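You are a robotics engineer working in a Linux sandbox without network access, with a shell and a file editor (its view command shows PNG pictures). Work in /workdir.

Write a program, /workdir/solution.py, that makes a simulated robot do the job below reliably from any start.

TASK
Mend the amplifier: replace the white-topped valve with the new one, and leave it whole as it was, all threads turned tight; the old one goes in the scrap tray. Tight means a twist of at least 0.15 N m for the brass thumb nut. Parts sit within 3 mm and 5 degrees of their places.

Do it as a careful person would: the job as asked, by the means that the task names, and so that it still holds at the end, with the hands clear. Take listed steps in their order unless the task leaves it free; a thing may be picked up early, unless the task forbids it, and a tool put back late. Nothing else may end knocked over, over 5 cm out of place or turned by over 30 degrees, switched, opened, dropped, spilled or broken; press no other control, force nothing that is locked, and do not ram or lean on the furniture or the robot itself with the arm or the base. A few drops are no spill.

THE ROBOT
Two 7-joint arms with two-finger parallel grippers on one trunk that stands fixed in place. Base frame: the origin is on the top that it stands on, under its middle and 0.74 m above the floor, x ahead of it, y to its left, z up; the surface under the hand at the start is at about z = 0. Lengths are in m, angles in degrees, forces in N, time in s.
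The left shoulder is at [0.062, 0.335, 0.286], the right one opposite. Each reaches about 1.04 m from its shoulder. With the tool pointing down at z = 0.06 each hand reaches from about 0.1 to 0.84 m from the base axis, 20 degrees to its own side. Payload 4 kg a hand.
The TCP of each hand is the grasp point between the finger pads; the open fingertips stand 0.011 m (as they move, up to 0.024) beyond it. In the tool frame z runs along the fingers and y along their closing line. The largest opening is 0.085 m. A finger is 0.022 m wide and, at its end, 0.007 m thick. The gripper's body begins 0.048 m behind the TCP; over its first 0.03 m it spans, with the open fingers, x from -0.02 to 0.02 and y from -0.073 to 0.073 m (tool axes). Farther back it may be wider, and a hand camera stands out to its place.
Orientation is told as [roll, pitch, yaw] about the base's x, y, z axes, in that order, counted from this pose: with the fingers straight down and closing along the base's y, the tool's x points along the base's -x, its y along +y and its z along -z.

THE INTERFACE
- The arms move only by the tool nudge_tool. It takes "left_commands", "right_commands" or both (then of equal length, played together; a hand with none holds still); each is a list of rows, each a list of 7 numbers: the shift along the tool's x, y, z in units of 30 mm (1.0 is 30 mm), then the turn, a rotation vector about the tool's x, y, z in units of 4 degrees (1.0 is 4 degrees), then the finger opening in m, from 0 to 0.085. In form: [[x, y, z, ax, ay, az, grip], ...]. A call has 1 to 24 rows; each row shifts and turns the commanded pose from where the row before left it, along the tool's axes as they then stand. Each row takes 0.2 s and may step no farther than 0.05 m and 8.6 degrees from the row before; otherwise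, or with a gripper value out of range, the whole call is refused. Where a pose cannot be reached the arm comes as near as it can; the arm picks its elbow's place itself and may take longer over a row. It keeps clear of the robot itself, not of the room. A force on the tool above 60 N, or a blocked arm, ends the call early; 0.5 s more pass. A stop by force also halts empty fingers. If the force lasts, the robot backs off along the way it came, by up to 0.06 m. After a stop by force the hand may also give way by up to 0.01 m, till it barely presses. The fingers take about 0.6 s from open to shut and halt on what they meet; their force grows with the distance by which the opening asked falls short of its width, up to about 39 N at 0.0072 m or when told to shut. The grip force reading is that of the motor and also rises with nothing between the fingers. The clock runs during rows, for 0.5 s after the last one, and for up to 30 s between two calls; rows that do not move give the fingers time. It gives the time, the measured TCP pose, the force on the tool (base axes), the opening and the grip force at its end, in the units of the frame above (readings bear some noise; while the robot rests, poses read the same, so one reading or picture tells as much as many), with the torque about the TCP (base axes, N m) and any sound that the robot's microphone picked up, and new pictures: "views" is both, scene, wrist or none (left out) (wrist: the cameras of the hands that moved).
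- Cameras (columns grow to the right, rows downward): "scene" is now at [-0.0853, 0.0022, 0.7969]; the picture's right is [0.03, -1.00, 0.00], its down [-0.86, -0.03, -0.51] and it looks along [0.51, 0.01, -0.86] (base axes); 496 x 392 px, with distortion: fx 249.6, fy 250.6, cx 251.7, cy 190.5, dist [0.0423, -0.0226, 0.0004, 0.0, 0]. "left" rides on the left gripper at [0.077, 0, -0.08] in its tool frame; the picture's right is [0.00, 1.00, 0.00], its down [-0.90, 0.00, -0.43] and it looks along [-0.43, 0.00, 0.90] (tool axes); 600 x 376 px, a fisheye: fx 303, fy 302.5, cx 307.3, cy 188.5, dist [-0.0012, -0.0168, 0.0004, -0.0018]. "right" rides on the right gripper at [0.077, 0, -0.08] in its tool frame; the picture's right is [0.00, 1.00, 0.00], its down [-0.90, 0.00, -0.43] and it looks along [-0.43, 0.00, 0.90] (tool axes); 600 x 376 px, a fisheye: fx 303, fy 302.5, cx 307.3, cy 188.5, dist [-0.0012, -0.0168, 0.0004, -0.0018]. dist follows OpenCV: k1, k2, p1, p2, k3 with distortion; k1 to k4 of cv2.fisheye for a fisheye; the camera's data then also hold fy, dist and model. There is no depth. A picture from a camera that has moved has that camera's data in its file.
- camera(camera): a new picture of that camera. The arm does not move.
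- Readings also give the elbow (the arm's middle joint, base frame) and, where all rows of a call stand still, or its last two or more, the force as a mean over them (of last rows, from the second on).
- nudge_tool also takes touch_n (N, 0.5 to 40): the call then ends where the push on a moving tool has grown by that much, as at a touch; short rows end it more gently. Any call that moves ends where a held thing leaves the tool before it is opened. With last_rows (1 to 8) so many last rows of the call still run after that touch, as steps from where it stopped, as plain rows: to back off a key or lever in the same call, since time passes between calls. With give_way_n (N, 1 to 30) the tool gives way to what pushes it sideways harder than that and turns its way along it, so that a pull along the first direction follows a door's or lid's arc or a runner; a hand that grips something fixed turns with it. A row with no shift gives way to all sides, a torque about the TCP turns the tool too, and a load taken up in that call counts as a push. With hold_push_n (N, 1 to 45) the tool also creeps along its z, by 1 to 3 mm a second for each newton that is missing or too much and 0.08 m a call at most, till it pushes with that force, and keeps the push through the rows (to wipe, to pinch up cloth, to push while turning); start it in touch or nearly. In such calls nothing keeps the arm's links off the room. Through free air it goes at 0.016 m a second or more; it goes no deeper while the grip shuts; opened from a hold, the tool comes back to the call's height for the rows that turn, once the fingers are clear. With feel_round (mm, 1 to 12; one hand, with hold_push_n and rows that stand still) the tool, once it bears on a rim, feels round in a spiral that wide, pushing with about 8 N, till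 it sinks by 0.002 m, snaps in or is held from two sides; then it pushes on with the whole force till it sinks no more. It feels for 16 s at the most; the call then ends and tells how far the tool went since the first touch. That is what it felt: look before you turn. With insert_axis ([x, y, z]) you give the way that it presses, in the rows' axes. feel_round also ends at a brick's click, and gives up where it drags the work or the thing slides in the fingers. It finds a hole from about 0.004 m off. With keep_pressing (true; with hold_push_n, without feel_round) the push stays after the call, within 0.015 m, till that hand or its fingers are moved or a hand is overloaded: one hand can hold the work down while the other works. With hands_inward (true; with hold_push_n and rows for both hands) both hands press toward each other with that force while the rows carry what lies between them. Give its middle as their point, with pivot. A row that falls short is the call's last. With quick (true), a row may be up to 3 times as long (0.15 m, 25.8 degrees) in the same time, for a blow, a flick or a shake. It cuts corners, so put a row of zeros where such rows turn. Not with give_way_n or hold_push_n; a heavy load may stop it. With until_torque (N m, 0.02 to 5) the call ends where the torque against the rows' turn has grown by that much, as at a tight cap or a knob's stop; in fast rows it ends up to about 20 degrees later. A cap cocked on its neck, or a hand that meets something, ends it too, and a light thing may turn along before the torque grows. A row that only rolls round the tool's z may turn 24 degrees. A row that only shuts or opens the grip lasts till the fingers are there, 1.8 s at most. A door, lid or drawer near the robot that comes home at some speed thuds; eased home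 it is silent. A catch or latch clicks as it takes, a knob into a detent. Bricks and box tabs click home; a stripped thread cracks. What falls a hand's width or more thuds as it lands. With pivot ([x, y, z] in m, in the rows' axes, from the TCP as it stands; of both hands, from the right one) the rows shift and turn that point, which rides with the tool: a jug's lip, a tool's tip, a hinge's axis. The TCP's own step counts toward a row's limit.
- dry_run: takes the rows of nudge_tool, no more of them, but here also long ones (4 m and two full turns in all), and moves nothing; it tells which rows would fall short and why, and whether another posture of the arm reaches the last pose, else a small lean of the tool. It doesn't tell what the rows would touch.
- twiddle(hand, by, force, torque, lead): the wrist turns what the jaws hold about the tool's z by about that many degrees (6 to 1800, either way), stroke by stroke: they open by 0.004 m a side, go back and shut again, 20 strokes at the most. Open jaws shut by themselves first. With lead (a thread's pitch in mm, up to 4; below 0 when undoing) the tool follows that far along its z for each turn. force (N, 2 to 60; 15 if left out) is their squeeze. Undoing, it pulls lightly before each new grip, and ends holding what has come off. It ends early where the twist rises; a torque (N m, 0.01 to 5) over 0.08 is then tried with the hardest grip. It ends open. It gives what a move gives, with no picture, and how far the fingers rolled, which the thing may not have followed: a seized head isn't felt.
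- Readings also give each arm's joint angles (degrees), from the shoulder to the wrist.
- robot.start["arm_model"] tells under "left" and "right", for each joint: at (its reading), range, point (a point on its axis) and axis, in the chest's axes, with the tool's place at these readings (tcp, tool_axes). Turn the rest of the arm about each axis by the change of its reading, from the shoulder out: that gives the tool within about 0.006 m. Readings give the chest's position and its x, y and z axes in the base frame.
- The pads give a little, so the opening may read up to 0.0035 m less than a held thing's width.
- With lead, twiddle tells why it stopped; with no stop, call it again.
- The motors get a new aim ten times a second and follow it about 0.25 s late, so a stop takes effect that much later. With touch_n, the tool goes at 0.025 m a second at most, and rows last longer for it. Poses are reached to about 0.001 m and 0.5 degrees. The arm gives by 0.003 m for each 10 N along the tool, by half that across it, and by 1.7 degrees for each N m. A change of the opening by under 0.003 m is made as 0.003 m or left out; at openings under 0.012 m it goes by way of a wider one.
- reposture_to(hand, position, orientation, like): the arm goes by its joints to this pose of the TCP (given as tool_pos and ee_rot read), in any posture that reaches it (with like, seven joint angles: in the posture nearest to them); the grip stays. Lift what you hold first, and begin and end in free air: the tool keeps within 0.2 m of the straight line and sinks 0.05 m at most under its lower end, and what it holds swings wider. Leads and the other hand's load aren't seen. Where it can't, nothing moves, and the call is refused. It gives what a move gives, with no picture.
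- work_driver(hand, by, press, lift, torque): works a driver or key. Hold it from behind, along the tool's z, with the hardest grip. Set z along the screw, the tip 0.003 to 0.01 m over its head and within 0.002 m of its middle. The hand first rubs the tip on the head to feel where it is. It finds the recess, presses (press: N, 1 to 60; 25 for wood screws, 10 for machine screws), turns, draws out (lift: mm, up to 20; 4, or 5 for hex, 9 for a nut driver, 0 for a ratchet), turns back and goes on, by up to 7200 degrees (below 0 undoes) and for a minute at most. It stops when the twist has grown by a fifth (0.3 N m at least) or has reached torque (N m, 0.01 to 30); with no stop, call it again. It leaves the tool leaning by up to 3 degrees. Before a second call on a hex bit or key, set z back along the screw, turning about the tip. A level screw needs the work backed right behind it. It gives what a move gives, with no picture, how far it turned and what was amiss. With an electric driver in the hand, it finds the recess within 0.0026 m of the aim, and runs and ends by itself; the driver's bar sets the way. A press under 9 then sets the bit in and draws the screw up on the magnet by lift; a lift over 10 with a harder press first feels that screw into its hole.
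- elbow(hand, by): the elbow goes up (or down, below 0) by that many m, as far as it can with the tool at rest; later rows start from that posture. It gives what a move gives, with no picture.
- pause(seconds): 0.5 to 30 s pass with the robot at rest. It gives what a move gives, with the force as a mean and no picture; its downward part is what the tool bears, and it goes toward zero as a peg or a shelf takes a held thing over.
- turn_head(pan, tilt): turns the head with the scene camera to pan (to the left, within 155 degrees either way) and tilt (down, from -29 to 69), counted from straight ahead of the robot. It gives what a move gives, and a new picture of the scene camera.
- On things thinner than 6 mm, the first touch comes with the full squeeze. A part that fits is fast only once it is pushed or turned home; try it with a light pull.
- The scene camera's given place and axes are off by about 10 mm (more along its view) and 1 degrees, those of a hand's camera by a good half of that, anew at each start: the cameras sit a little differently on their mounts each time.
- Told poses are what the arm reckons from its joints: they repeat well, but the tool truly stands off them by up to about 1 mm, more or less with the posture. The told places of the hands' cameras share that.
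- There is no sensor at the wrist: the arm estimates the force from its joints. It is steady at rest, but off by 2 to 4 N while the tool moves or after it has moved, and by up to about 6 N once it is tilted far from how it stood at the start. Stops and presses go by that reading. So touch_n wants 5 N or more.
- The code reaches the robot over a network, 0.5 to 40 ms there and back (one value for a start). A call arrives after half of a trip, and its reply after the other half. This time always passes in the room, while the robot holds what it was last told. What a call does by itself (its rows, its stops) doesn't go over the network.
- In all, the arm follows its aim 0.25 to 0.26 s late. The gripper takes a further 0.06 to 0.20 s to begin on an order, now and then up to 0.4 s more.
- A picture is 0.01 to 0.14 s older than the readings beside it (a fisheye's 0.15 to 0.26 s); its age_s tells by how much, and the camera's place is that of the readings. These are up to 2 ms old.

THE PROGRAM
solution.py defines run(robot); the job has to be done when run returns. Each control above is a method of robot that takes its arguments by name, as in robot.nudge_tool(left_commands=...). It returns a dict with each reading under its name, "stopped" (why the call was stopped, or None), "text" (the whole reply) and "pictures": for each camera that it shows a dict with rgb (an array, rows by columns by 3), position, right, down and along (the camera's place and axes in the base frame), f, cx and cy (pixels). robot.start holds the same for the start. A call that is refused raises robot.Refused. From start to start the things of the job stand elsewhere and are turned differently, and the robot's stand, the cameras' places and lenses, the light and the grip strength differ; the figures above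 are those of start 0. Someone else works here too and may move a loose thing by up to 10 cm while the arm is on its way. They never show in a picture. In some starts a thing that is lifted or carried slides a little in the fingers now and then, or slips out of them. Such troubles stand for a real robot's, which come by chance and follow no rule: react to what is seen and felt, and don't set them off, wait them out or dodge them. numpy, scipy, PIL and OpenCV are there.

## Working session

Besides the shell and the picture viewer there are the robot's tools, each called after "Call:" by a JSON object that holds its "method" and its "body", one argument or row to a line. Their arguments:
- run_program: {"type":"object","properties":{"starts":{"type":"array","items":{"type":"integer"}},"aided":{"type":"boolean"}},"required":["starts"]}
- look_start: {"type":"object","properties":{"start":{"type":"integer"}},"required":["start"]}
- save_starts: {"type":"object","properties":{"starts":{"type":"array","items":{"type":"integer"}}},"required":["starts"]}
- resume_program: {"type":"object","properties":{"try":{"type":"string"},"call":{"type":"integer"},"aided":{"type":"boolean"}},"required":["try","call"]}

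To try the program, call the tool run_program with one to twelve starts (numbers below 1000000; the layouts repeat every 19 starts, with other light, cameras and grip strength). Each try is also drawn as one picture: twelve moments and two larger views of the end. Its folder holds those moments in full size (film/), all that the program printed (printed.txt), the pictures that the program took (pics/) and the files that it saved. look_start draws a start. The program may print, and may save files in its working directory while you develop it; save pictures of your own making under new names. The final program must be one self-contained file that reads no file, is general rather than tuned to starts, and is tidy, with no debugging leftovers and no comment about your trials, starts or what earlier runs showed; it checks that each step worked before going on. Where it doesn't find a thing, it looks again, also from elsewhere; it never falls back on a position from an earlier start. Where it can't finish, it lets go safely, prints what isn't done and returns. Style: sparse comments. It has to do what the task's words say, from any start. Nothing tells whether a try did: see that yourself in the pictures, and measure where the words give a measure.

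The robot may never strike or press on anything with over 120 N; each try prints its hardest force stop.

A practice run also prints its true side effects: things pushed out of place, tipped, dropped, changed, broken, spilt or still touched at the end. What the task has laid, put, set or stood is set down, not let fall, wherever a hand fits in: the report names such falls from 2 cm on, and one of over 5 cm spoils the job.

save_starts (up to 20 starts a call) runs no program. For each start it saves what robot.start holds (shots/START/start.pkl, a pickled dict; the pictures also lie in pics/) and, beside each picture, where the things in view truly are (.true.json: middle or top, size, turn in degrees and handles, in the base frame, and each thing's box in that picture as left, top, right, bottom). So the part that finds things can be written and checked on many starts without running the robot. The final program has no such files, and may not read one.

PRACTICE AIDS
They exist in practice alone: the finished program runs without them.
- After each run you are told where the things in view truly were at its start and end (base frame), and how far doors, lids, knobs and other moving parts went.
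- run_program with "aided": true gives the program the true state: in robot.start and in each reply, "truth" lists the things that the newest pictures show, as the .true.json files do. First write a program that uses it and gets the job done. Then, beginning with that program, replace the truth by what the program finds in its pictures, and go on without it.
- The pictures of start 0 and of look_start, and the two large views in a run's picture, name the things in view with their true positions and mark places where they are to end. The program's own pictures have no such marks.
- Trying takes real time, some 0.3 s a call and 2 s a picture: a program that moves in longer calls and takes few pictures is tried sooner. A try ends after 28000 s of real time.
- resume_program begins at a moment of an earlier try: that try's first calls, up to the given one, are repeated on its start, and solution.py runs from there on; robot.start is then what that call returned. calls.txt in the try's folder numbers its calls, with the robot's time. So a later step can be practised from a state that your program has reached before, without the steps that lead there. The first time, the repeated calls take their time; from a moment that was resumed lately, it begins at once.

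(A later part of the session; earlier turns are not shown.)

```bash
cd /workdir && sed -n 1251,1880p solution.py
```

```text
        arm.cross(p - clear * R[:, 2], R, z, within=0.001)
        require(not arm.feel(p, 0.005), f'the fingers met something beside the {name}')

    def best_pose(self, name, arms, options, onward=None):
        """The cheapest of the (cost, p, R, *gaps), counting tight room, a strained posture and the onward cost too."""
        obstacles, least, best = self.obstacles(name), np.inf, None
        for cost, p, R, *gaps in sorted(options, key=lambda option: option[0]):
            if cost >= least:
                break
            hand = p + hand_points(*gaps) @ R.T
            if (hand[:, 2] < floor_under(hand, self.board)).any():
                continue
            low = hand[:, 2] < p[2] + 0.025
            room = min(clearance(hand[low], obstacles) / 0.004, clearance(hand[~low], obstacles) / 0.012, 1)
            for arm in arms if room > 0 else ():
                ease = min(arm.ease(p, R), arm.ease(p - 0.04 * R[:, 2], R))
                total = cost + 5 * (1 - room) ** 2 + 2 * (1 - ease) + 0.3 * arm.parked if ease > 0 else np.inf
                if onward and total < least:
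                    total += onward(arm, p, R, *gaps)
                if total < least:
                    least, best = total, (arm, p, R, *gaps)
        return best, least

    def pick_up(self, name, arm, p, R, width, opening):
        self.reach_for(self.use(arm), p, R, opening, 0.04, name)
        require(still_there(arm.look(), self.loose[name]), f'the {name} is not where it was')
        arm.take(name, self.loose[name], width)
        del self.loose[name]

    def touch_down(self, arm, p, R, z=0.21):
        """Lowers the load till it bears, and tells whether that is with the hand at p."""
        arm.cross(p + 0.08 * UP, R, z)
        if not arm.feel(p + 0.006 * UP, 0.005):
            arm.feel(p - 0.015 * UP, 0.0015)
        return abs(arm.p[2] - p[2]) < 0.014

    def let_lie(self, arm, opening):
        self.loose[arm.load.name] = arm.carried
        arm.open(opening)
        arm.back_off(0.06)

    def set_down(self, arm, place, p, R, opening, z=0.21):
        name = arm.load.name
        require(self.touch_down(arm, p, R, z), f'something is in the way of the {name}')
        place.p[:2] += (arm.p - p)[:2]
        self.let_lie(arm, opening)
        self.loose[name] = place

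    def lying_place(self, arm, middle, way):
        """How to lay the held valve there, whichever way round is easier on the arm and clearer of other things."""
        points, obstacles = hand_points(VALVE_OPENING), self.obstacles('tray')

        def merit(place):
            p, R = arm.placing(place)
            return min(arm.ease(p, R), clearance(p + points @ R.T, obstacles) / 0.01)

        return max((laid_valve(middle, sign * way) for sign in (1, -1)), key=merit)

    def lay_valve_aside(self, arm):
        def place_at(spot):
            return self.lying_place(arm, spot + BASE_WIDTH / 2 * UP, self.board.R[:, 1])

        place = place_at(self.free_spot(arm, (0.06, 0.095), (-1, 1), lambda spot: arm.placing(place_at(spot))))
        p, R = arm.placing(place)
        if not self.touch_down(arm, p, R, 0.25):
            # It has swung down in the fingers, and folds back up when its end is dragged on the board.
            toward_grip = np.sign((p - place.middle) @ place.R[:, 2]) * place.R[:, 2]
            arm.line(arm.aim_p + 0.05 * toward_grip, step=0.002, hold_push_n=8)
        self.let_lie(arm, BASE_WIDTH + 0.008)

    def put_aside(self, arm, spot=None):
        """Sets what the hand holds down on the bare board."""
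        name = arm.load.name
        if name == 'nut':
            spot = self.nut_spot(arm) if spot is None else spot
            self.set_down(arm, new_nut(spot), *self.nut_release(arm, spot))
        elif name == 'cage':
            release = self.cage_release(arm, arm.load.thing, arm.R, arm.load.width)[0]
            require(release, 'no way was found to set the cage down')
            _, p, R, opening = release
            self.set_down(arm, arm.load.thing.carried(p, R), p, R, opening, carrying_height(arm.load))
        else:
            self.lay_valve_aside(self.hold_level())

    # ---- the nut

    def nut_on_stud(self, views):
        nut = new_nut(self.amp.at([0, 0, CAGE_TOP + NUT_PITCH * self.nut_out]))
        nut.free = [0, 1, 2]
        fit(views, [nut])
        return nut if borne_out(views, new_nut(nut.p, NUT_FACE)) > 0.45 and apart(nut.p, self.amp.p) < 0.004 else None

    def stud_grasp(self, arm, roll):
        height = CAGE_TOP + NUT_GRIP + NUT_PITCH * self.nut_out
        return arm.plumb(self.amp.at(height * UP), roll * arm.chain.roll_sign)

    def nut_grasp(self, nut):
        """By its rim and from straight above where there is room, else aslant or, if it is on edge, by its faces."""
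        options = []
        for yaw in range(0, 360, 15):
            straight = rot(UP, heading(nut.R[:, 2]) + yaw) @ DOWN
            facing = min(abs(nut.R[:, 2] @ straight[:, 1]), 1)
            if 0.4 < facing < 0.6:
                continue
            span = NUT_HEIGHT * facing + NUT_WIDTH * np.sqrt(1 - facing**2)
            width, opening = NUT_HEIGHT if facing > 0.4 else NUT_WIDTH, span + NUT_OPENING - NUT_WIDTH
            wrist = self.left.chain.posture(nut.middle + NUT_DEPTH * UP, straight)[0][6]
            base = 3 * (width == NUT_HEIGHT) + 400 * (span - width) + abs(wrist) / 300
            for pitch, shift, shy in itertools.product(range(-36, 37, 12), np.linspace(-0.006, 0.006, 7), (0, 0.003)):
                R = straight @ rot(Y, pitch)
                cost = base + abs(pitch) / 6 + 200 * abs(shift) + 400 * shy
                options.append((cost, nut.middle + R @ [shift, 0, -NUT_DEPTH - shy], R, width, opening))
        return self.best_pose('nut', self.link.arms, options)[0]

    def nut_release(self, arm, spot):
        """The hand's pose that lays the nut on the spot as flat as the grip allows."""
        options = []
        for wrist, pitch in itertools.product(range(-120, 121, 30), range(-48, 49, 6)):
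            R = arm.rolled(spot + NUT_GRIP * UP, DOWN, wrist) @ rot(Y, pitch)
            nut = arm.load.thing.carried(np.zeros(3), R)
            cost = np.degrees(np.arccos(min(abs(nut.R[2, 2]), 1))) / 10 + abs(pitch) / 100 + abs(wrist) / 300
            options.append((cost, spot - np.r_[nut.middle[:2], nut.at(NUT_BODY.vertices)[:, 2].min()], R, NUT_OPENING))
        release = self.best_pose('nut', [arm], options)[0]
        require(release, 'no way was found to set the nut down')
        return release[1:]

    def nut_spot(self, arm):
        return self.free_spot(arm, (0.05, 0.05), (-1, 1), lambda spot: arm.plumb(spot + NUT_GRIP * UP))

    def take_nut(self):
        """Unscrews it, or picks it up where it lies, for which the cage may have to come off."""
        nut = self.nut_on_stud(self.sight_amplifier(self.use(self.left)))
        if nut:
            self.loose.pop('nut', None)
            return self.unscrew(self.left, nut)
        grasp = self.nut_grasp(self.search(self.left, 'nut'))
        if grasp is None and 'cage' not in self.loose and self.over_chassis(self.loose['nut'].middle):
            require(self.attempt(self.remove_cage), 'the nut is shut in')
            grasp = self.nut_grasp(self.search(self.left, 'nut'))
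        require(grasp, 'no way was found to take the nut')
        self.pick_up('nut', *grasp)

    def unscrew(self, arm, nut):
        self.amp.p[:2] = nut.p[:2]
        self.reach_for(arm, *self.stud_grasp(arm, STROKE / 2), NUT_OPENING, 0.035, 'nut')
        for _ in range(14):
            arm.arrive(*self.stud_grasp(arm, STROKE / 2), 0.0012)
            arm.take('nut', new_nut(arm.p - NUT_GRIP * UP), NUT_WIDTH)
            self.nut_out = min(self.nut_out + STROKE / 360, NUT_TURNS)
            if self.nut_out == NUT_TURNS:
                arm.line(arm.aim_p + 0.001 * UP)
            arm.spin(-STROKE, -NUT_PITCH * STROKE / 360)
            if self.nut_out == NUT_TURNS and self.lifts_off(arm):
                return
            arm.open(NUT_OPENING)
            arm.spin(STROKE)
        raise Trouble('the nut did not come off')

    def lifts_off(self, arm):
        """Pulls lightly at the nut, and takes it off the stud unless the thread holds it."""
        if arm.feel(arm.aim_p + 0.008 * UP, 0.001):
            return False
        arm.back_off(0.02, 0.006)
        return True

    def remove_nut(self):
        arm = self.use(self.holder or self.left)
        spot = self.nut_spot(arm)
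        if not arm.load:
            self.take_nut()
        self.put_aside(self.holder, spot if arm.load else None)

    def turn_over(self, giver):
        """Passes the nut to the other hand, which takes it from the opposite side."""
        taker, way = self.other(giver), -np.sign(giver.chain.shoulder[1]) * Y
        giver.cross(NUT_MEETING - NUT_DEPTH * way, axes(way, UP + X), 0.28, within=0.001)
        nut = giver.carried
        self.reach_for(taker, nut.middle + NUT_DEPTH * way, axes(-way, UP - X), NUT_OPENING, 0.06, 'nut')
        taker.take('nut', nut, NUT_WIDTH)
        giver.open(NUT_OPENING)
        giver.back_off(0.07)

    def start_nut(self, arm):
        """Tells whether the thread has taken the nut, which it does with only one of its faces down."""
        self.nut_out = NUT_TURNS
        self.sight_amplifier(arm)
        p, R = self.stud_grasp(arm, -STROKE / 2)
        arm.travel(p + 0.035 * UP, R)
        arm.move(p + 0.018 * UP, R, step=0.01, within=0.0006)
        arm.feel(p - 0.005 * UP, 0.0015, 6)
        if arm.p[2] > p[2] + 0.007:
            arm.wait(2, hold_push_n=6, feel_round=4)
        require(arm.p[2] < p[2] + 0.007, 'the nut does not go onto the stud')
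        arm.spin(STROKE, hold_push_n=4)
        if self.lifts_off(arm):
            return False
        self.nut_out -= STROKE / 360
        arm.open(NUT_OPENING)
        return True

    def tighten(self, arm):
        rose = False
        for _ in range(12):
            arm.travel(*self.stud_grasp(arm, 0), 0.0012)
            reply = self.link.call('twiddle', hand=arm.side, by=540, force=30, torque=TIGHT, lead=1000 * NUT_PITCH)
            arm.sync()
            arm.grip, rolled = arm.gap, abs(reply['fingers rolled'])
            self.nut_out = max(self.nut_out - rolled / 360, 0)
            rose, before = 'rose' in (reply['stopped'] or ''), rose
            if rose and before and rolled < 45:
                break
        else:
            raise Trouble('the nut did not come tight')
        self.nut_out = 0.0
        arm.shut(NUT_WIDTH)
        arm.spin(45, step=2)
        arm.open(NUT_OPENING)
        arm.back_off(0.04)
        nut = self.nut_on_stud(self.sight_amplifier(arm))
        require(nut and nut.p[2] < CAGE_TOP + 0.0032, 'the nut is not down on the cage')

    def refit_nut(self):
        for _ in range(6):
            if self.holder or 'cage' in self.loose:
                self.remove_nut()
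            require('cage' not in self.loose or self.attempt(self.refit_cage), 'the cage is not on the amplifier')
            self.take_nut()
            arm = self.holder
            nut = arm.load.thing
            if 'cage' not in self.loose and np.linalg.norm(nut.p - NUT_GRIP * UP) < 0.0015 and abs(nut.R[2, 2]) > 0.997:
                if self.start_nut(arm):
                    return self.tighten(arm)
                self.turn_over(arm)
        raise Trouble('the thread does not take the nut')

    # ---- the cage

    def across(self, arm):
        """The upright hand, in the amplifier's frame, that closes from front to back and is easier on the wrist."""
        p = self.amp.at([0, 0, CAGE_TOP])
        turns = [rot(UP, yaw) @ DOWN for yaw in (90, -90)]
        return min(turns, key=lambda R: abs(arm.chain.posture(p, self.amp.R @ R)[0][6]))

    def seated_cage(self):
        return new_cage(self.amp.at([0, 0, CHASSIS_TOP]), self.amp.yaw)

    def top_grasp(self, cage):
        """The left hand's pose on the middle of the lid, or None unless the cage stands upright and free."""
        if cage.R[2, 2] < 0.9999 or clearance(cage.at(lattice(CAGE.vertices, 0.01)), self.obstacles('cage')) < -0.005:
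            return None
        p, final = cage.at(CAGE_GRIP * UP), self.amp.R @ self.across(self.left)
        turns = [cage.R @ rot(UP, yaw) @ DOWN for yaw in (90, -90)]
        options = [(angle_between(R, final) / 100, p, R, CAGE_WIDTH, CAGE_OPENING) for R in turns]
        return self.best_pose('cage', [self.left], options)[0]

    def cage_release(self, arm, held, turn, width):
        """How the hand, so turned, best sets the cage on its stand: upright if it can, or else on end."""
        options = []
        for rest in Rot.create_group('O').as_matrix():
            place = tumbled_cage(self.stand + np.abs(rest[2]) @ CAGE_HALF * UP, self.board.R @ rest)
            R = place.R @ held.R.T
            cost = (0 if rest[2, 2] > 0.5 else 5 if abs(rest[2, 1]) > 0.5 else 10) + 3 * abs(rest[0, 2])
            if R[2, 2] < -0.2 and abs(rest[0, 1]) < 0.5:
                cost += 2 * (1 + R[2, 2]) + angle_between(turn, R) / 100
                options.append((cost, place.p - R @ held.p, R, min(width + 0.018, WIDE)))
        return self.best_pose('cage', [arm], options)

    def righting_grasp(self, cage):
        """The grasp on an edge or a corner, across the cage's width or height, that brings it nearest to upright."""
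        def onward(arm, p, R, width, _):
            return self.cage_release(arm, cage.relative(p, R), R, width)[1]

        options = []
        for closing, width, shy in ((X, CAGE_WIDTH, 0.0105), (UP, CAGE_HEIGHT, 0.003)):
            sides = [side for side in box(*[(-1, 0, 1)] * 3) if side @ closing == 0 and side @ side > closing[2]]
            for side, sign, angle in itertools.product(sides, (1, -1), range(0, 360, 15)):
                R = cage.R @ rot(closing, angle) @ axes(Y, sign * np.cross(closing, Y))
                p = cage.middle + cage.R @ (side * (CAGE_HALF - 0.009)) - shy * R[:, 2]
                if R[2, 2] < -0.4 and unit(cage.R @ side) @ R[:, 2] < -0.65:
                    options.append((2 * (1 + R[2, 2]) + abs(side[1]) + 2 * closing[2], p, R, width, WIDE))
        grasp = self.best_pose('cage', self.link.arms, options, onward)[0]
        require(grasp, 'no way was found to take the cage')
        return grasp

    def way_off(self, cage):
        """Straight up, or along its own axis if it hangs aslant over something on the chassis."""
        uprights = [thing.above(PLATE_TOP) for thing in self.supports()[1:4]]
        points = np.vstack([thing.at(lattice(part, 0.01)) for thing in uprights for part in thing.bulk])
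        return cage.R[:, 2] if cage.R[2, 2] > 0.3 and clearance(points, [cage]) < -0.008 else UP

    def stand_cage(self):
        """Sets the cage down anew till it stands upright and free; returns the grasp on its lid."""
        for _ in range(7):
            if self.holder:
                self.put_aside(self.use(self.holder))
            cage = self.search(self.use(self.left), 'cage')
< truncated lines 297-309 >
...e(self.left)
            self.stand = self.free_spot(arm, 2 * CAGE_HALF, (1, -1), lambda spot: arm.plumb(spot + CAGE_GRIP * UP))
            views, cage = self.sight_amplifier(arm), self.seated_cage()
            require(is_seated(views, cage), 'the cage was not found on the amplifier')
            self.reach_for(arm, cage.at(CAGE_GRIP * UP), self.amp.R @ self.across(arm), CAGE_OPENING, 0.05, 'cage')
            arm.take('cage', cage, CAGE_WIDTH)
            arm.back_off(0.02, 0.005)
            arm.back_off(0.09, 0.012)
        self.stand_cage()

    def refit_cage(self):
        grasp, arm = self.stand_cage(), self.left
        self.sight_amplifier(arm)
        for socket in SOCKETS:
            if self.link.unseated > 0:
                self.press_home(arm, socket)
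        self.pick_up('cage', *grasp)
        arm.back_off(0.02, 0.005)
        arm.back_off(0.09, 0.012)
        p, R = self.amp.at([0, 0, CHASSIS_TOP + CAGE_GRIP]), self.amp.R @ self.across(arm)
        arm.cross(p + 0.11 * UP, R, 0.255, within=0.001)
        view = arm.look()
        require(borne_out([view], self.amp) > 0.1, 'the amplifier is not where it was')
        require(not arm.feel(p + 0.025 * UP, 0.005), 'the cage does not go over the valves')
        arm.arrive(p + 0.025 * UP, R, 0.0006)
        arm.feel(p - 0.006 * UP)
        if arm.p[2] > p[2] + 0.003:
            arm.wait(2, hold_push_n=10, feel_round=4)
            arm.feel(np.r_[arm.p[:2], p[2] - 0.006])
        require(arm.p[2] < p[2] + 0.01, 'the cage does not sit down')
        self.loose['cage'] = arm.carried
        arm.open(CAGE_OPENING)
        arm.back_off(0.06)
        require(is_seated(self.sight_amplifier(arm), self.seated_cage()), 'the cage is not in its place')
        del self.loose['cage']

    # ---- passing a valve between the hands

    def meeting(self, top):
        """The valve where the hands pass it, its x axis toward the hand that has its base."""
        toward_top = np.sign(top.chain.shoulder[1]) * Y
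        R = axes(UP + 0.36 * toward_top, -toward_top)
        return new_valve(VALVE_MEETING - BASE_GRIP * R[:, 2], R)

    def glass_grasp(self, top, wrist):
        valve = self.meeting(top)
        p = valve.at([0, 0, GLASS_GRIP])
        return p, top.rolled(p, axes(-valve.R[:, 2], X), wrist)

    def inspect(self, top):
        """Shows the valve in the top hand to the other hand's camera from four sides; tells if its key was seen."""
        viewer, held = self.other(top), top.load.thing
        side = 1 if top.q[6] > 0 else -1
        top.cross(*self.glass_grasp(top, 135 * side), 0.26)
        p, R = base_grasp(self.meeting(top))
        viewer.open(PASSING_OPENING)
        viewer.cross(p - 0.05 * R[:, 2], R, min(0.26, viewer.aim_p[2]))
        camera, views = Camera(viewer.camera.gain, np.repeat([0.0007, 0.004], 3)), []
        for wrist in side * np.array(ALL_ROUND):
            if views:
                top.travel(*self.glass_grasp(top, wrist))
            views.append(viewer.look().seen_from(top.p, top.R, camera))
        held.solids, held.free = [RAISED_BASE, SPIGOT], [0, 1, 2, 3, 4]
        support = fit(views, [held], (20, 12, 6, 3, 2.5), camera)
        key = line_angle(views, held, KEY_STRIPE, 45)
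        require(support[RAISED_BASE] > 60, 'the valve in the hand was not seen well')
        if key is not None:
            held.R = held.R @ rot(UP, key)
        return key is not None

    def pass_down(self, top):
        receiver, valve = self.other(top), top.carried
        valve = new_valve(valve.p, axes(valve.R[:, 2], self.meeting(top).R[:, 0]))
        p, R = base_grasp(valve)
        receiver.move(p - 0.04 * R[:, 2], R, within=0.001)
        require(not receiver.feel(p, 0.005), 'the hands met')
        receiver.take(top.load.name, valve, BASE_WIDTH)
        top.open(PASSING_OPENING)
        top.back_off(0.015)

    def pass_up(self, giver, turn):
        """The top hand takes the valve by its glass, with its x axis as near to turn's as the valve allows."""
        top, valve = self.other(giver), giver.carried
        p, R = valve.at([0, 0, GLASS_GRIP]), axes(-valve.R[:, 2], turn[:, 0])
        top.travel(p + (top.aim_p - p) @ R[:, 2] * R[:, 2], R, 0.001)
        require(not top.feel(p, 0.005), 'the hands met')
        top.take(giver.load.name, valve, GLASS_WIDTH)
        giver.open(PASSING_OPENING)
        giver.back_off(0.05)

    def hold_level(self):
        """Passes a valve that hangs by its top to the other hand; returns the hand that holds it from the side."""
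        top = self.holder
        if by_top(top.load):
            self.inspect(top)
            self.pass_down(top)
            top.back_off(0.045)
        return self.use(self.holder)

    def lying_grasp(self, name, valve, arms):
        """How one of the arms best takes the lying valve: by its base, ready to be passed on, or else anyhow."""
        options = []
        for base, along, way in ((0, BASE_GRIP, -1), (4, BASE_GRIP, 1), (4.5, 0.053, -1), (4.5, 0.053, 1)):
            straight = axes(-axes(valve.R[:, 2], UP)[:, 0], way * valve.R[:, 2])
            width, pitches = BASE_WIDTH if along == BASE_GRIP else GLASS_WIDTH, range(-30, 31 if base else 19, 6)
            for roll, pitch, depth in itertools.product(range(-30, 31, 6), pitches, (0.013, 0.016, 0.019)):
                R = straight @ rot(X, roll) @ rot(Y, pitch)
                cost = base + (abs(roll) + 0.7 * abs(pitch)) / 30 + 100 * (depth - GRIP_DEPTH)
                options.append((cost, valve.at(along * UP) - depth * R[:, 2], R, width, VALVE_OPENING))
        return self.best_pose(name, arms, options)[0]

    def take_lying_valve(self, name):
        valve = before = self.search(self.scout(), name)
        grasp = self.lying_grasp(name, valve, self.link.arms)
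        require(grasp, f'no way was found to take the {name}')
        arm, p, R, width, _ = grasp
        self.use(arm).open(VALVE_OPENING)
        arm.cross(p - 0.07 * R[:, 2], arm.leaned(p - 0.07 * R[:, 2], R), within=0.01)
        if not self.over_chassis(before.middle):
            valve = self.spot(name, [arm.look()], before.middle)
            self.loose[name] = valve or before
            grasp = valve and apart(valve.p, before.p) < 0.03 and self.lying_grasp(name, valve, [arm])
            require(grasp and angle_between(grasp[2], arm.R) < 60, f'the {name} is not where it was')
            p, R, width = grasp[1:4]
        arm.move(p - 0.04 * R[:, 2], R, within=0.001)
        require(not arm.feel(p, 0.004), f'the fingers met something beside the {name}')
        arm.take(name, new_valve(valve.p, axes(valve.R[:, 2], -R[:, 2])), width)
        del self.loose[name]
        arm.back_off(0.04, 0.012)

    # ---- the valves

    def seat(self, socket):
        return new_valve(self.amp.at(socket + VALVE_SEAT * UP), self.amp.R @ rot(UP, 180))

    def stands(self, views, socket):
        """Whether a valve stands in the socket: it then hides the red chassis behind it."""
        behind = see_through(views, self.seat(socket).at(lathe((0.06, 0.008), (0.07, 0.008))))
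        return behind < 0.08

    def take_valve(self, name, views):
        """Draws it from the socket if the left hand's views show it there, or else picks it up where it lies."""
        if not views or not self.stands(views, self.socket):
            return self.take_lying_valve(name)
        arm, valve = self.left, self.seat(self.socket)
        self.reach_for(arm, valve.at([0, 0, GLASS_GRIP]), self.amp.R @ self.across(arm), VALVE_OPENING, 0.07, name)
        arm.take(name, valve, GLASS_WIDTH)
        self.loose.pop(name, None)
        arm.back_off(0.02, 0.003)
        arm.back_off(0.11)

    def take_old_valve(self):
        views = self.sight_amplifier(self.use(self.left))
        if self.socket is None:
            sockets = sorted(SOCKETS, key=lambda s: top_level(views, self.seat(s)))
            plain, white = (top_level(views, self.seat(socket)) for socket in sockets)
            require(white > 1.5 * plain, 'neither valve has a white top')
            self.socket = sockets[1]
        self.take_valve('old valve', views)

    def scrap_old_valve(self):
        if 'old valve' in self.loose:
            arm = self.scout()
            tray = self.search(arm, 'tray')
            if holds_valve(arm.look(), tray):
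                del self.loose['old valve']
                return
        if not self.holder:
            self.take_old_valve()
        arm = self.hold_level()
        tray = self.search(arm, 'tray')
        place = self.lying_place(arm, tray.at([0, 0, TRAY_FLOOR + BASE_WIDTH / 2]), tray.R[:, 1])
        require(arm.ease(*arm.placing(place)) > 0, 'the tray is out of reach')
        require(self.touch_down(arm, *arm.placing(place), 0.24), 'something is in the way of the old valve')
        require(still_there(arm.look(), tray, 0.012), 'the tray is not where it was')
        self.let_lie(arm, BASE_WIDTH + 0.008)
        arm.back_off(0.02)
        require(holds_valve(arm.look(), tray), 'the old valve does not lie in the tray')
        del self.loose['old valve']

    def present(self, giver):
        top = self.other(giver)
        giver.cross(*giver.placing(self.meeting(top)), 0.24)
        p, R = self.glass_grasp(top, 135)
        top.open(PASSING_OPENING)
        top.cross(p - 0.05 * R[:, 2], R, 0.3)
        self.pass_up(giver, R)

    def line_up_key(self, top):
        """Takes the valve anew till its key will face the socket's with the fingers clear of the stud."""
        wanted = heading(self.across(top).T @ -X)
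        for _ in range(5):
            off = wrap(top.load.thing.yaw - wanted) if self.inspect(top) else 50
            if abs(off) < 25 and top.load.thing.R[2, 2] < -0.99:
                self.other(top).back_off(0.07, 0.03)
                return
            p, R = self.glass_grasp(top, -off / 2 * top.chain.roll_sign)
            top.travel(p, R)
            self.pass_down(top)
            self.pass_up(self.other(top), R @ rot(UP, off))
        raise Trouble('the key of the new valve could not be lined up')

    def insert(self, arm):
        self.sight_amplifier(arm)
        p, R = arm.placing(self.seat(self.socket))
        arm.cross(p + 0.115 * UP, R, within=0.001)
        self.tried_socket = True
        require(not arm.feel(p + 0.025 * UP, 0.005), 'the new valve met something above the socket')
        arm.arrive(p + 0.025 * UP, R, 0.0006)
        unseated = self.link.unseated
        arm.feel(p - 0.004 * UP, 0.0015, 6)
        if arm.p[2] > p[2] + 0.0085:
            arm.wait(2, hold_push_n=8, feel_round=4)
        require(arm.p[2] < p[2] + 0.0085, 'the pins do not go into the socket')
        for force in (25, 32):
            if self.link.unseated >= unseated or force == 25:
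                arm.wait(10, hold_push_n=force)
        require(self.link.unseated < unseated, 'the new valve does not snap home')
        arm.open(VALVE_OPENING)
        arm.back_off(0.07)

    def key_error(self, arm):
        """By how much the seated valve's stripe misses the mark of its socket, as seen from the front."""
        valve = self.seat(self.socket)
        p = valve.at([0.06, 0, 0.17 - VALVE_SEAT])
        arm.cross(p, arm.leaned(p, self.amp.R @ DOWN), 0.2, within=0.01)
        views = [arm.look()]
        stripe, mark = line_angle(views, valve, KEY_STRIPE, 25), line_angle(views, valve, SOCKET_MARK, 25)
        require(stripe is not None and abs(stripe) < 25, 'the stripe of the new valve is not at the front')
        return stripe - (1.18 * mark if mark is not None and abs(mark) < 10 else 0)

    def press_home(self, arm, socket, turn=0.0):
        p, R = self.seat(socket).at([0, 0, GLASS_GRIP]), self.amp.R @ self.across(arm)
        self.reach_for(arm, p, rot(UP, turn / 2) @ R, VALVE_OPENING, 0.05, 'valve')
        arm.shut(GLASS_WIDTH)
        arm.line(p, rot(UP, -turn / 2) @ R)
        arm.wait(8, hold_push_n=22)
        arm.open(VALVE_OPENING)
        arm.back_off(0.07)

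    def square_new_valve(self):
        """The socket leaves the key some play: the valve is turned within it till the marks are in line."""
        arm = self.scout()
        for _ in range(5):
            error = self.key_error(arm)
            if abs(error) < 2.5:
                return
            self.press_home(arm, self.socket, error)
        raise Trouble('the new valve does not stay in line with its mark')

    def fit_new_valve(self):
        for _ in range(2):
            if self.holder and not by_top(self.holder.load):
                self.put_aside(self.holder)
            if not self.holder:
                self.take_valve('new valve', self.tried_socket and self.sight_amplifier(self.use(self.left)))
            if by_base(self.holder.load):
                self.present(self.holder)
        require(by_top(self.holder.load), 'the new valve could not be taken by its base')
        self.line_up_key(self.holder)
        self.insert(self.use(self.holder))

    # ---- getting out of trouble

    def recover(self):
        """Frees both hands from whatever they are at, keeping hold of what comes along."""
        for arm in self.link.arms:
            arm.sync()
            if arm.load and not arm.holding:
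                self.loose[arm.load.name], arm.load = arm.carried, None
        for arm in sorted(self.link.arms, key=lambda arm: arm.holding):
            if arm.parked or arm.holding and not arm.feel(arm.aim_p - 0.03 * arm.aim_R[:, 2], 0.003, 12):
                continue
            if arm.grip == 0 and arm.gap > 0.005:
                arm.open(min(arm.gap + 0.012, WIDE))
            arm.line(arm.aim_p - 0.05 * arm.aim_R[:, 2], step=0.015)
            arm.open(max(arm.grip, VALVE_OPENING))

    def attempt(self, step):
        for tried in range(ATTEMPTS):
            try:
                if tried:
                    self.recover()
                step()
                return True
            except (Trouble, ValueError, cv2.error) as trouble:
                print(f'{step.__name__}: {trouble}')
        return False

    def let_go(self):
        self.recover()
        if self.holder:
            self.put_aside(self.holder)
        for arm in self.link.arms:
            arm.park()

    def lower_and_let_go(self):
        self.recover()
        arm = self.holder
        if arm:
            arm.feel(np.r_[arm.p[:2], 0], 0.005)
            arm.open(arm.gap + 0.012)
            arm.back_off(0.06)

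    def withdraw(self):
        self.scout().rise(0.3)


def run(robot):
    job = Job(robot)
    steps = [job.survey, job.remove_nut, job.remove_cage, job.scrap_old_valve, job.fit_new_valve, job.square_new_valve,
             job.refit_cage, job.refit_nut, job.withdraw]
    while steps and job.attempt(steps[0]):
        steps.pop(0)
    if steps:
        if not job.attempt(job.let_go):
            job.attempt(job.lower_and_let_go)
        print('Not done:', ', '.join(step.__name__.replace('_', ' ') for step in steps))
    else:
        print('Done.')
```

Call:
{"method": "run_program", "body": {
  "starts": [312,313,314,315,316,317,318,319,320,321,322,323]
}}

```text
start 312: the program ran to its end; ended at 933 s after 415 calls; force stops 0; side effects: none; picture: runs/109_start312/film.png
truly, at the start (base frame, m): black valve cage middle [0.271, 0.04, 0.105], turned -90.0 degrees; valve middle [0.271, 0.074, 0.097], turned -90.0 degrees; valve middle [0.155, -0.219, 0.021], turned 139.0 degrees; brass thumb nut middle [0.271, 0.04, 0.152], turned -90.0 degrees; white-topped valve middle [0.271, 0.006, 0.097], turned -90.0 degrees; scrap tray top [0.235, 0.245, 0.013], turned -90.0 degrees; valve amplifier middle [0.299, 0.04, 0.084], turned -90.0 degrees; amplifier leaflet middle [0.552, 0.061, 0.133], turned -92.0 degrees; scrap tray middle [0.235, 0.245, 0.021], turned -90.0 degrees
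truly, at the end (base frame, m): black valve cage middle [0.271, 0.041, 0.105], turned -89.0 degrees; valve middle [0.271, 0.074, 0.097], turned -90.0 degrees; valve middle [0.271, 0.006, 0.097], turned -90.0 degrees; brass thumb nut middle [0.271, 0.04, 0.151], turned 100.0 degrees; white-topped valve middle [0.235, 0.244, 0.028], turned 16.0 degrees; scrap tray top [0.235, 0.245, 0.013], turned -90.0 degrees; valve amplifier middle [0.299, 0.04, 0.084], turned -90.0 degrees; blue parts board middle [0.295, 0.04, 0.013], turned -90.0 degrees; amplifier leaflet middle [0.552, 0.061, 0.133], turned -92.0 degrees; scrap tray middle [0.235, 0.245, 0.021], turned -90.0 degrees
Done.

start 313: the program ran to its end; ended at 897 s after 412 calls; force stops 0; side effects: none; picture: runs/109_start313/film.png
truly, at the start (base frame, m): black valve cage middle [0.221, -0.01, 0.105], turned -90.0 degrees; valve middle [0.221, 0.024, 0.097], turned -90.0 degrees; valve middle [0.259, -0.344, 0.015], turned 156.0 degrees; brass thumb nut middle [0.221, -0.01, 0.152], turned -90.0 degrees; white-topped valve middle [0.221, -0.044, 0.097], turned -90.0 degrees; scrap tray top [0.185, 0.195, 0.013], turned -90.0 degrees; amplifier leaflet middle [0.509, -0.087, 0.133], turned -90.0 degrees; valve amplifier middle [0.249, -0.01, 0.084], turned -90.0 degrees; blue parts board middle [0.245, -0.01, 0.013], turned -90.0 degrees
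truly, at the end (base frame, m): black valve cage middle [0.222, -0.011, 0.105], turned -90.0 degrees; valve middle [0.221, 0.024, 0.097], turned -90.0 degrees; valve middle [0.221, -0.044, 0.097], turned -89.0 degrees; brass thumb nut middle [0.221, -0.01, 0.151], turned 87.0 degrees; white-topped valve middle [0.186, 0.194, 0.028], turned 15.0 degrees; scrap tray top [0.185, 0.195, 0.013], turned -90.0 degrees; valve amplifier middle [0.249, -0.01, 0.084], turned -90.0 degrees; blue parts board middle [0.245, -0.01, 0.013], turned -90.0 degrees; scrap tray middle [0.185, 0.195, 0.021], turned -90.0 degrees; amplifier leaflet middle [0.509, -0.087, 0.133], turned -90.0 degrees
Done.

start 314: the program ran to its end; ended at 877 s after 499 calls; force stops 0; side effects: none; picture: runs/109_start314/film.png
truly, at the start (base frame, m): black valve cage middle [0.271, 0.04, 0.105], turned -90.0 degrees; valve middle [0.271, 0.074, 0.097], turned -90.0 degrees; valve middle [0.173, -0.228, 0.024], turned 177.0 degrees; brass thumb nut middle [0.271, 0.04, 0.152], turned -90.0 degrees; white-topped valve middle [0.271, 0.006, 0.097], turned -90.0 degrees; scrap tray top [0.235, 0.245, 0.013], turned -90.0 degrees; amplifier leaflet middle [0.549, -0.001, 0.133], turned -87.0 degrees; valve amplifier middle [0.299, 0.04, 0.084], turned -90.0 degrees; scrap tray middle [0.235, 0.245, 0.021], turned -90.0 degrees; blue parts board middle [0.295, 0.04, 0.013], turned -90.0 degrees
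truly, at the end (base frame, m): black valve cage middle [0.271, 0.04, 0.105], turned -90.0 degrees; valve middle [0.271, 0.074, 0.097], turned -90.0 degrees; valve middle [0.173, -0.228, 0.024], turned 177.0 degrees; brass thumb nut middle [0.442, -0.158, 0.007], turned 88.0 degrees; white-topped valve middle [0.271, 0.006, 0.097], turned -90.0 degrees; scrap tray top [0.235, 0.245, 0.013], turned -90.0 degrees
remove_nut: the nut slipped out of the left hand
remove_nut: the nut was not found
remove_nut: the nut was not found
remove_nut: the nut was not found
remove_nut: the nut was not found
remove_nut: the nut was not found
Not done: remove nut, remove cage, scrap old valve, fit new valve, square new valve, refit cage, refit nut, withdraw

start 315: the program ran to its end; ended at 880 s after 399 calls; force stops 0; side effects: none; picture: runs/109_start315/film.png
truly, at the start (base frame, m): black valve cage middle [0.271, -0.06, 0.105], turned -90.0 degrees; valve middle [0.271, -0.026, 0.097], turned -90.0 degrees; valve middle [0.276, -0.254, 0.025], turned 117.0 degrees; brass thumb nut middle [0.271, -0.06, 0.152], turned -90.0 degrees; white-topped valve middle [0.271, -0.094, 0.097], turned -90.0 degrees; scrap tray top [0.235, 0.145, 0.013], turned -90.0 degrees; valve amplifier middle [0.299, -0.06, 0.084], turned -90.0 degrees; amplifier leaflet middle [0.555, -0.045, 0.133], turned -87.0 degrees; scrap tray middle [0.235, 0.145, 0.021], turned -90.0 degrees; blue parts board middle [0.295, -0.06, 0.013], turned -90.0 degrees
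truly, at the end (base frame, m): black valve cage middle [0.271, -0.06, 0.105], turned -90.0 degrees; valve middle [0.271, -0.026, 0.097], turned -90.0 degrees; valve middle [0.271, -0.094, 0.097], turned -91.0 degrees; brass thumb nut middle [0.271, -0.06, 0.151], turned 93.0 degrees; white-topped valve middle [0.235, 0.142, 0.028], turned 16.0 degrees; scrap tray top [0.235, 0.145, 0.013], turned -90.0 degrees; valve amplifier middle [0.299, -0.06, 0.084], turned -90.0 degrees; blue parts board middle [0.295, -0.06, 0.013], turned -90.0 degrees; amplifier leaflet middle [0.555, -0.045, 0.133], turned -87.0 degrees; scrap tray middle [0.235, 0.145, 0.021], turned -90.0 degrees
remove_cage: the cage slipped out of the left hand
Done.

start 316: the program ran to its end; ended at 906 s after 407 calls; force stops 0; side effects: none; picture: runs/109_start316/film.png
truly, at the start (base frame, m): black valve cage middle [0.221, -0.01, 0.105], turned -90.0 degrees; valve middle [0.221, 0.024, 0.097], turned -90.0 degrees; valve middle [0.232, -0.226, 0.025], turned -133.0 degrees; brass thumb nut middle [0.221, -0.01, 0.152], turned -90.0 degrees; white-topped valve middle [0.221, -0.044, 0.097], turned -90.0 degrees; scrap tray top [0.185, 0.195, 0.013], turned -90.0 degrees; valve amplifier middle [0.249, -0.01, 0.084], turned -90.0 degrees; amplifier leaflet middle [0.507, 0.023, 0.133], turned -90.0 degrees; blue parts board middle [0.245, -0.01, 0.013], turned -90.0 degrees; scrap tray middle [0.185, 0.195, 0.021], turned -90.0 degrees
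truly, at the end (base frame, m): black valve cage middle [0.221, -0.011, 0.105], turned -90.0 degrees; valve middle [0.221, 0.024, 0.097], turned -90.0 degrees; valve middle [0.221, -0.044, 0.097], turned -90.0 degrees; brass thumb nut middle [0.221, -0.01, 0.151], turned 91.0 degrees; white-topped valve middle [0.184, 0.194, 0.028], turned 15.0 degrees; scrap tray top [0.185, 0.195, 0.013], turned -90.0 degrees; valve amplifier middle [0.249, -0.01, 0.084], turned -90.0 degrees; blue parts board middle [0.245, -0.01, 0.013], turned -90.0 degrees; scrap tray middle [0.185, 0.195, 0.021], turned -90.0 degrees; amplifier leaflet middle [0.507, 0.023, 0.133], turned -90.0 degrees
Done.

start 317: the program ran to its end; ended at 932 s after 426 calls; force stops 0; side effects: none; picture: runs/109_start317/film.png
truly, at the start (base frame, m): black valve cage middle [0.271, -0.11, 0.105], turned -90.0 degrees; valve middle [0.271, -0.076, 0.097], turned -90.0 degrees; valve middle [0.292, -0.354, 0.025], turned -151.0 degrees; brass thumb nut middle [0.271, -0.11, 0.152], turned -90.0 degrees; white-topped valve middle [0.271, -0.144, 0.097], turned -90.0 degrees; scrap tray top [0.235, 0.095, 0.013], turned -90.0 degrees; valve amplifier middle [0.299, -0.11, 0.084], turned -90.0 degrees; amplifier leaflet middle [0.546, -0.141, 0.133], turned -88.0 degrees; blue parts board middle [0.295, -0.11, 0.013], turned -90.0 degrees
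truly, at the end (base frame, m): black valve cage middle [0.271, -0.11, 0.105], turned -90.0 degrees; valve middle [0.271, -0.076, 0.097], turned -90.0 degrees; valve middle [0.271, -0.144, 0.097], turned -88.0 degrees; brass thumb nut middle [0.271, -0.11, 0.151], turned 94.0 degrees; white-topped valve middle [0.233, 0.094, 0.028], turned 17.0 degrees; scrap tray top [0.235, 0.095, 0.013], turned -90.0 degrees; valve amplifier middle [0.299, -0.11, 0.084], turned -90.0 degrees; blue parts board middle [0.295, -0.11, 0.013], turned -90.0 degrees; amplifier leaflet middle [0.546, -0.141, 0.133], turned -88.0 degrees; scrap tray middle [0.235, 0.095, 0.021], turned -90.0 degrees
refit_nut: the nut slipped out of the left hand
Done.

start 318: the program ran to its end; ended at 917 s after 406 calls; force stops 0; side effects: none; picture: runs/109_start318/film.png
truly, at the start (base frame, m): black valve cage middle [0.271, 0.04, 0.105], turned -90.0 degrees; valve middle [0.271, 0.074, 0.097], turned -90.0 degrees; valve middle [0.304, -0.22, 0.025], turned 3.0 degrees; brass thumb nut middle [0.271, 0.04, 0.152], turned -90.0 degrees; white-topped valve middle [0.271, 0.006, 0.097], turned -90.0 degrees; scrap tray top [0.235, 0.245, 0.013], turned -90.0 degrees; valve amplifier middle [0.299, 0.04, 0.084], turned -90.0 degrees; amplifier leaflet middle [0.539, 0.105, 0.133], turned -90.0 degrees; scrap tray middle [0.235, 0.245, 0.021], turned -90.0 degrees; blue parts board middle [0.295, 0.04, 0.013], turned -90.0 degrees
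truly, at the end (base frame, m): black valve cage middle [0.27, 0.039, 0.105], turned -90.0 degrees; valve middle [0.271, 0.074, 0.097], turned -90.0 degrees; valve middle [0.271, 0.006, 0.097], turned -89.0 degrees; brass thumb nut middle [0.271, 0.04, 0.151], turned 96.0 degrees; white-topped valve middle [0.237, 0.244, 0.028], turned 16.0 degrees; scrap tray top [0.235, 0.245, 0.013], turned -90.0 degrees; valve amplifier middle [0.299, 0.04, 0.084], turned -90.0 degrees; blue parts board middle [0.295, 0.04, 0.013], turned -90.0 degrees; amplifier leaflet middle [0.539, 0.105, 0.133], turned -90.0 degrees; scrap tray middle [0.235, 0.245, 0.021], turned -90.0 degrees
Done.

start 319: the program ran to its end; ended at 1003 s after 469 calls; force stops 0; side effects: none; picture: runs/109_start319/film.png
truly, at the start (base frame, m): black valve cage middle [0.271, 0.04, 0.105], turned -90.0 degrees; valve middle [0.271, 0.074, 0.097], turned -90.0 degrees; valve middle [0.305, -0.219, 0.025], turned 87.0 degrees; brass thumb nut middle [0.271, 0.04, 0.152], turned -90.0 degrees; white-topped valve middle [0.271, 0.006, 0.097], turned -90.0 degrees; scrap tray top [0.235, 0.245, 0.013], turned -90.0 degrees; amplifier leaflet middle [0.553, 0.092, 0.133], turned -91.0 degrees; valve amplifier middle [0.299, 0.04, 0.084], turned -90.0 degrees; blue parts board middle [0.295, 0.04, 0.013], turned -90.0 degrees; scrap tray middle [0.235, 0.245, 0.021], turned -90.0 degrees
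truly, at the end (base frame, m): black valve cage middle [0.27, 0.04, 0.105], turned -89.0 degrees; valve middle [0.27, 0.074, 0.097], turned -90.0 degrees; valve middle [0.27, 0.006, 0.097], turned -89.0 degrees; brass thumb nut middle [0.27, 0.04, 0.151], turned 107.0 degrees; white-topped valve middle [0.235, 0.245, 0.028], turned 15.0 degrees; scrap tray top [0.235, 0.245, 0.013], turned -90.0 degrees; valve amplifier middle [0.298, 0.04, 0.084], turned -90.0 degrees; blue parts board middle [0.295, 0.04, 0.013], turned -90.0 degrees; scrap tray middle [0.235, 0.245, 0.021], turned -90.0 degrees; amplifier leaflet middle [0.553, 0.092, 0.133], turned -91.0 degrees
refit_cage: the cage slipped out of the left hand
refit_nut: the nut slipped out of the left hand
Done.

start 320: the program ran to its end; ended at 907 s after 413 calls; force stops 0; side effects: none; picture: runs/109_start320/film.png
truly, at the start (base frame, m): black valve cage middle [0.271, 0.04, 0.105], turned -90.0 degrees; valve middle [0.271, 0.074, 0.097], turned -90.0 degrees; valve middle [0.253, -0.228, 0.024], turned 56.0 degrees; brass thumb nut middle [0.271, 0.04, 0.152], turned -90.0 degrees; white-topped valve middle [0.271, 0.006, 0.097], turned -90.0 degrees; scrap tray top [0.235, 0.245, 0.013], turned -90.0 degrees; amplifier leaflet middle [0.551, 0.06, 0.133], turned -89.0 degrees; valve amplifier middle [0.299, 0.04, 0.084], turned -90.0 degrees; scrap tray middle [0.235, 0.245, 0.021], turned -90.0 degrees; blue parts board middle [0.295, 0.04, 0.013], turned -90.0 degrees
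truly, at the end (base frame, m): black valve cage middle [0.272, 0.041, 0.105], turned -90.0 degrees; valve middle [0.271, 0.074, 0.097], turned -90.0 degrees; valve middle [0.271, 0.006, 0.097], turned -89.0 degrees; brass thumb nut middle [0.271, 0.04, 0.151], turned 94.0 degrees; white-topped valve middle [0.234, 0.242, 0.028], turned 16.0 degrees; scrap tray top [0.235, 0.245, 0.013], turned -90.0 degrees; valve amplifier middle [0.299, 0.04, 0.084], turned -90.0 degrees; blue parts board middle [0.295, 0.04, 0.013], turned -90.0 degrees; amplifier leaflet middle [0.551, 0.06, 0.133], turned -89.0 degrees; scrap tray middle [0.235, 0.245, 0.021], turned -90.0 degrees
Done.

start 321: the program ran to its end; ended at 956 s after 433 calls; force stops 0; side effects: none; picture: runs/109_start321/film.png
truly, at the start (base frame, m): black valve cage middle [0.321, -0.01, 0.105], turned -90.0 degrees; valve middle [0.321, 0.024, 0.097], turned -90.0 degrees; valve middle [0.186, -0.245, 0.015], turned 157.0 degrees; brass thumb nut middle [0.321, -0.01, 0.152], turned -90.0 degrees; white-topped valve middle [0.321, -0.044, 0.097], turned -90.0 degrees; scrap tray top [0.285, 0.195, 0.013], turned -90.0 degrees; valve amplifier middle [0.349, -0.01, 0.084], turned -90.0 degrees; scrap tray middle [0.285, 0.195, 0.021], turned -90.0 degrees; blue parts board middle [0.345, -0.01, 0.013], turned -90.0 degrees; amplifier leaflet middle [0.596, -0.003, 0.133], turned -89.0 degrees
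truly, at the end (base frame, m): black valve cage middle [0.321, -0.01, 0.105], turned -90.0 degrees; valve middle [0.321, 0.024, 0.097], turned -90.0 degrees; valve middle [0.321, -0.044, 0.097], turned -89.0 degrees; brass thumb nut middle [0.321, -0.01, 0.151], turned 101.0 degrees; white-topped valve middle [0.283, 0.195, 0.028], turned 16.0 degrees; scrap tray top [0.285, 0.195, 0.013], turned -90.0 degrees; valve amplifier middle [0.349, -0.01, 0.084], turned -90.0 degrees; blue parts board middle [0.345, -0.01, 0.013], turned -90.0 degrees; amplifier leaflet middle [0.596, -0.003, 0.133], turned -89.0 degrees; scrap tray middle [0.285, 0.195, 0.021], turned -90.0 degrees
refit_nut: the nut slipped out of the left hand
Done.

start 322: the program ran to its end; ended at 907 s after 404 calls; force stops 0; side effects: none; picture: runs/109_start322/film.png
truly, at the start (base frame, m): black valve cage middle [0.221, -0.01, 0.105], turned -90.0 degrees; valve middle [0.221, 0.024, 0.097], turned -90.0 degrees; valve middle [0.248, -0.22, 0.025], turned 68.0 degrees; brass thumb nut middle [0.221, -0.01, 0.152], turned -90.0 degrees; white-topped valve middle [0.221, -0.044, 0.097], turned -90.0 degrees; scrap tray top [0.185, 0.195, 0.013], turned -90.0 degrees; amplifier leaflet middle [0.49, -0.036, 0.133], turned -91.0 degrees; valve amplifier middle [0.249, -0.01, 0.084], turned -90.0 degrees
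truly, at the end (base frame, m): black valve cage middle [0.222, -0.011, 0.105], turned -90.0 degrees; valve middle [0.221, 0.024, 0.097], turned -90.0 degrees; valve middle [0.221, -0.044, 0.097], turned -91.0 degrees; brass thumb nut middle [0.221, -0.01, 0.151], turned 91.0 degrees; white-topped valve middle [0.185, 0.193, 0.028], turned 15.0 degrees; scrap tray top [0.185, 0.195, 0.013], turned -90.0 degrees; valve amplifier middle [0.249, -0.01, 0.084], turned -90.0 degrees; blue parts board middle [0.245, -0.01, 0.013], turned -90.0 degrees; amplifier leaflet middle [0.49, -0.036, 0.133], turned -91.0 degrees; scrap tray middle [0.185, 0.195, 0.021], turned -90.0 degrees
Done.

start 323: the program ran to its end; ended at 891 s after 408 calls; force stops 0; side effects: none; picture: runs/109_start323/film.png
truly, at the start (base frame, m): black valve cage middle [0.321, -0.01, 0.105], turned -90.0 degrees; valve middle [0.321, 0.024, 0.097], turned -90.0 degrees; valve middle [0.323, -0.226, 0.025], turned 68.0 degrees; brass thumb nut middle [0.321, -0.01, 0.152], turned -90.0 degrees; white-topped valve middle [0.321, -0.044, 0.097], turned -90.0 degrees; scrap tray top [0.285, 0.195, 0.013], turned -90.0 degrees; amplifier leaflet middle [0.6, -0.034, 0.133], turned -88.0 degrees; valve amplifier middle [0.349, -0.01, 0.084], turned -90.0 degrees; blue parts board middle [0.345, -0.01, 0.013], turned -90.0 degrees; scrap tray middle [0.285, 0.195, 0.021], turned -90.0 degrees
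truly, at the end (base frame, m): black valve cage middle [0.322, -0.011, 0.105], turned -90.0 degrees; valve middle [0.321, 0.024, 0.097], turned -90.0 degrees; valve middle [0.321, -0.044, 0.097], turned -90.0 degrees; brass thumb nut middle [0.321, -0.01, 0.151], turned 96.0 degrees; white-topped valve middle [0.285, 0.193, 0.028], turned 15.0 degrees; scrap tray top [0.285, 0.195, 0.013], turned -90.0 degrees; valve amplifier middle [0.349, -0.01, 0.084], turned -90.0 degrees; blue parts board middle [0.345, -0.01, 0.013], turned -90.0 degrees; amplifier leaflet middle [0.6, -0.034, 0.133], turned -88.0 degrees; scrap tray middle [0.285, 0.195, 0.021], turned -90.0 degrees
Done.
```

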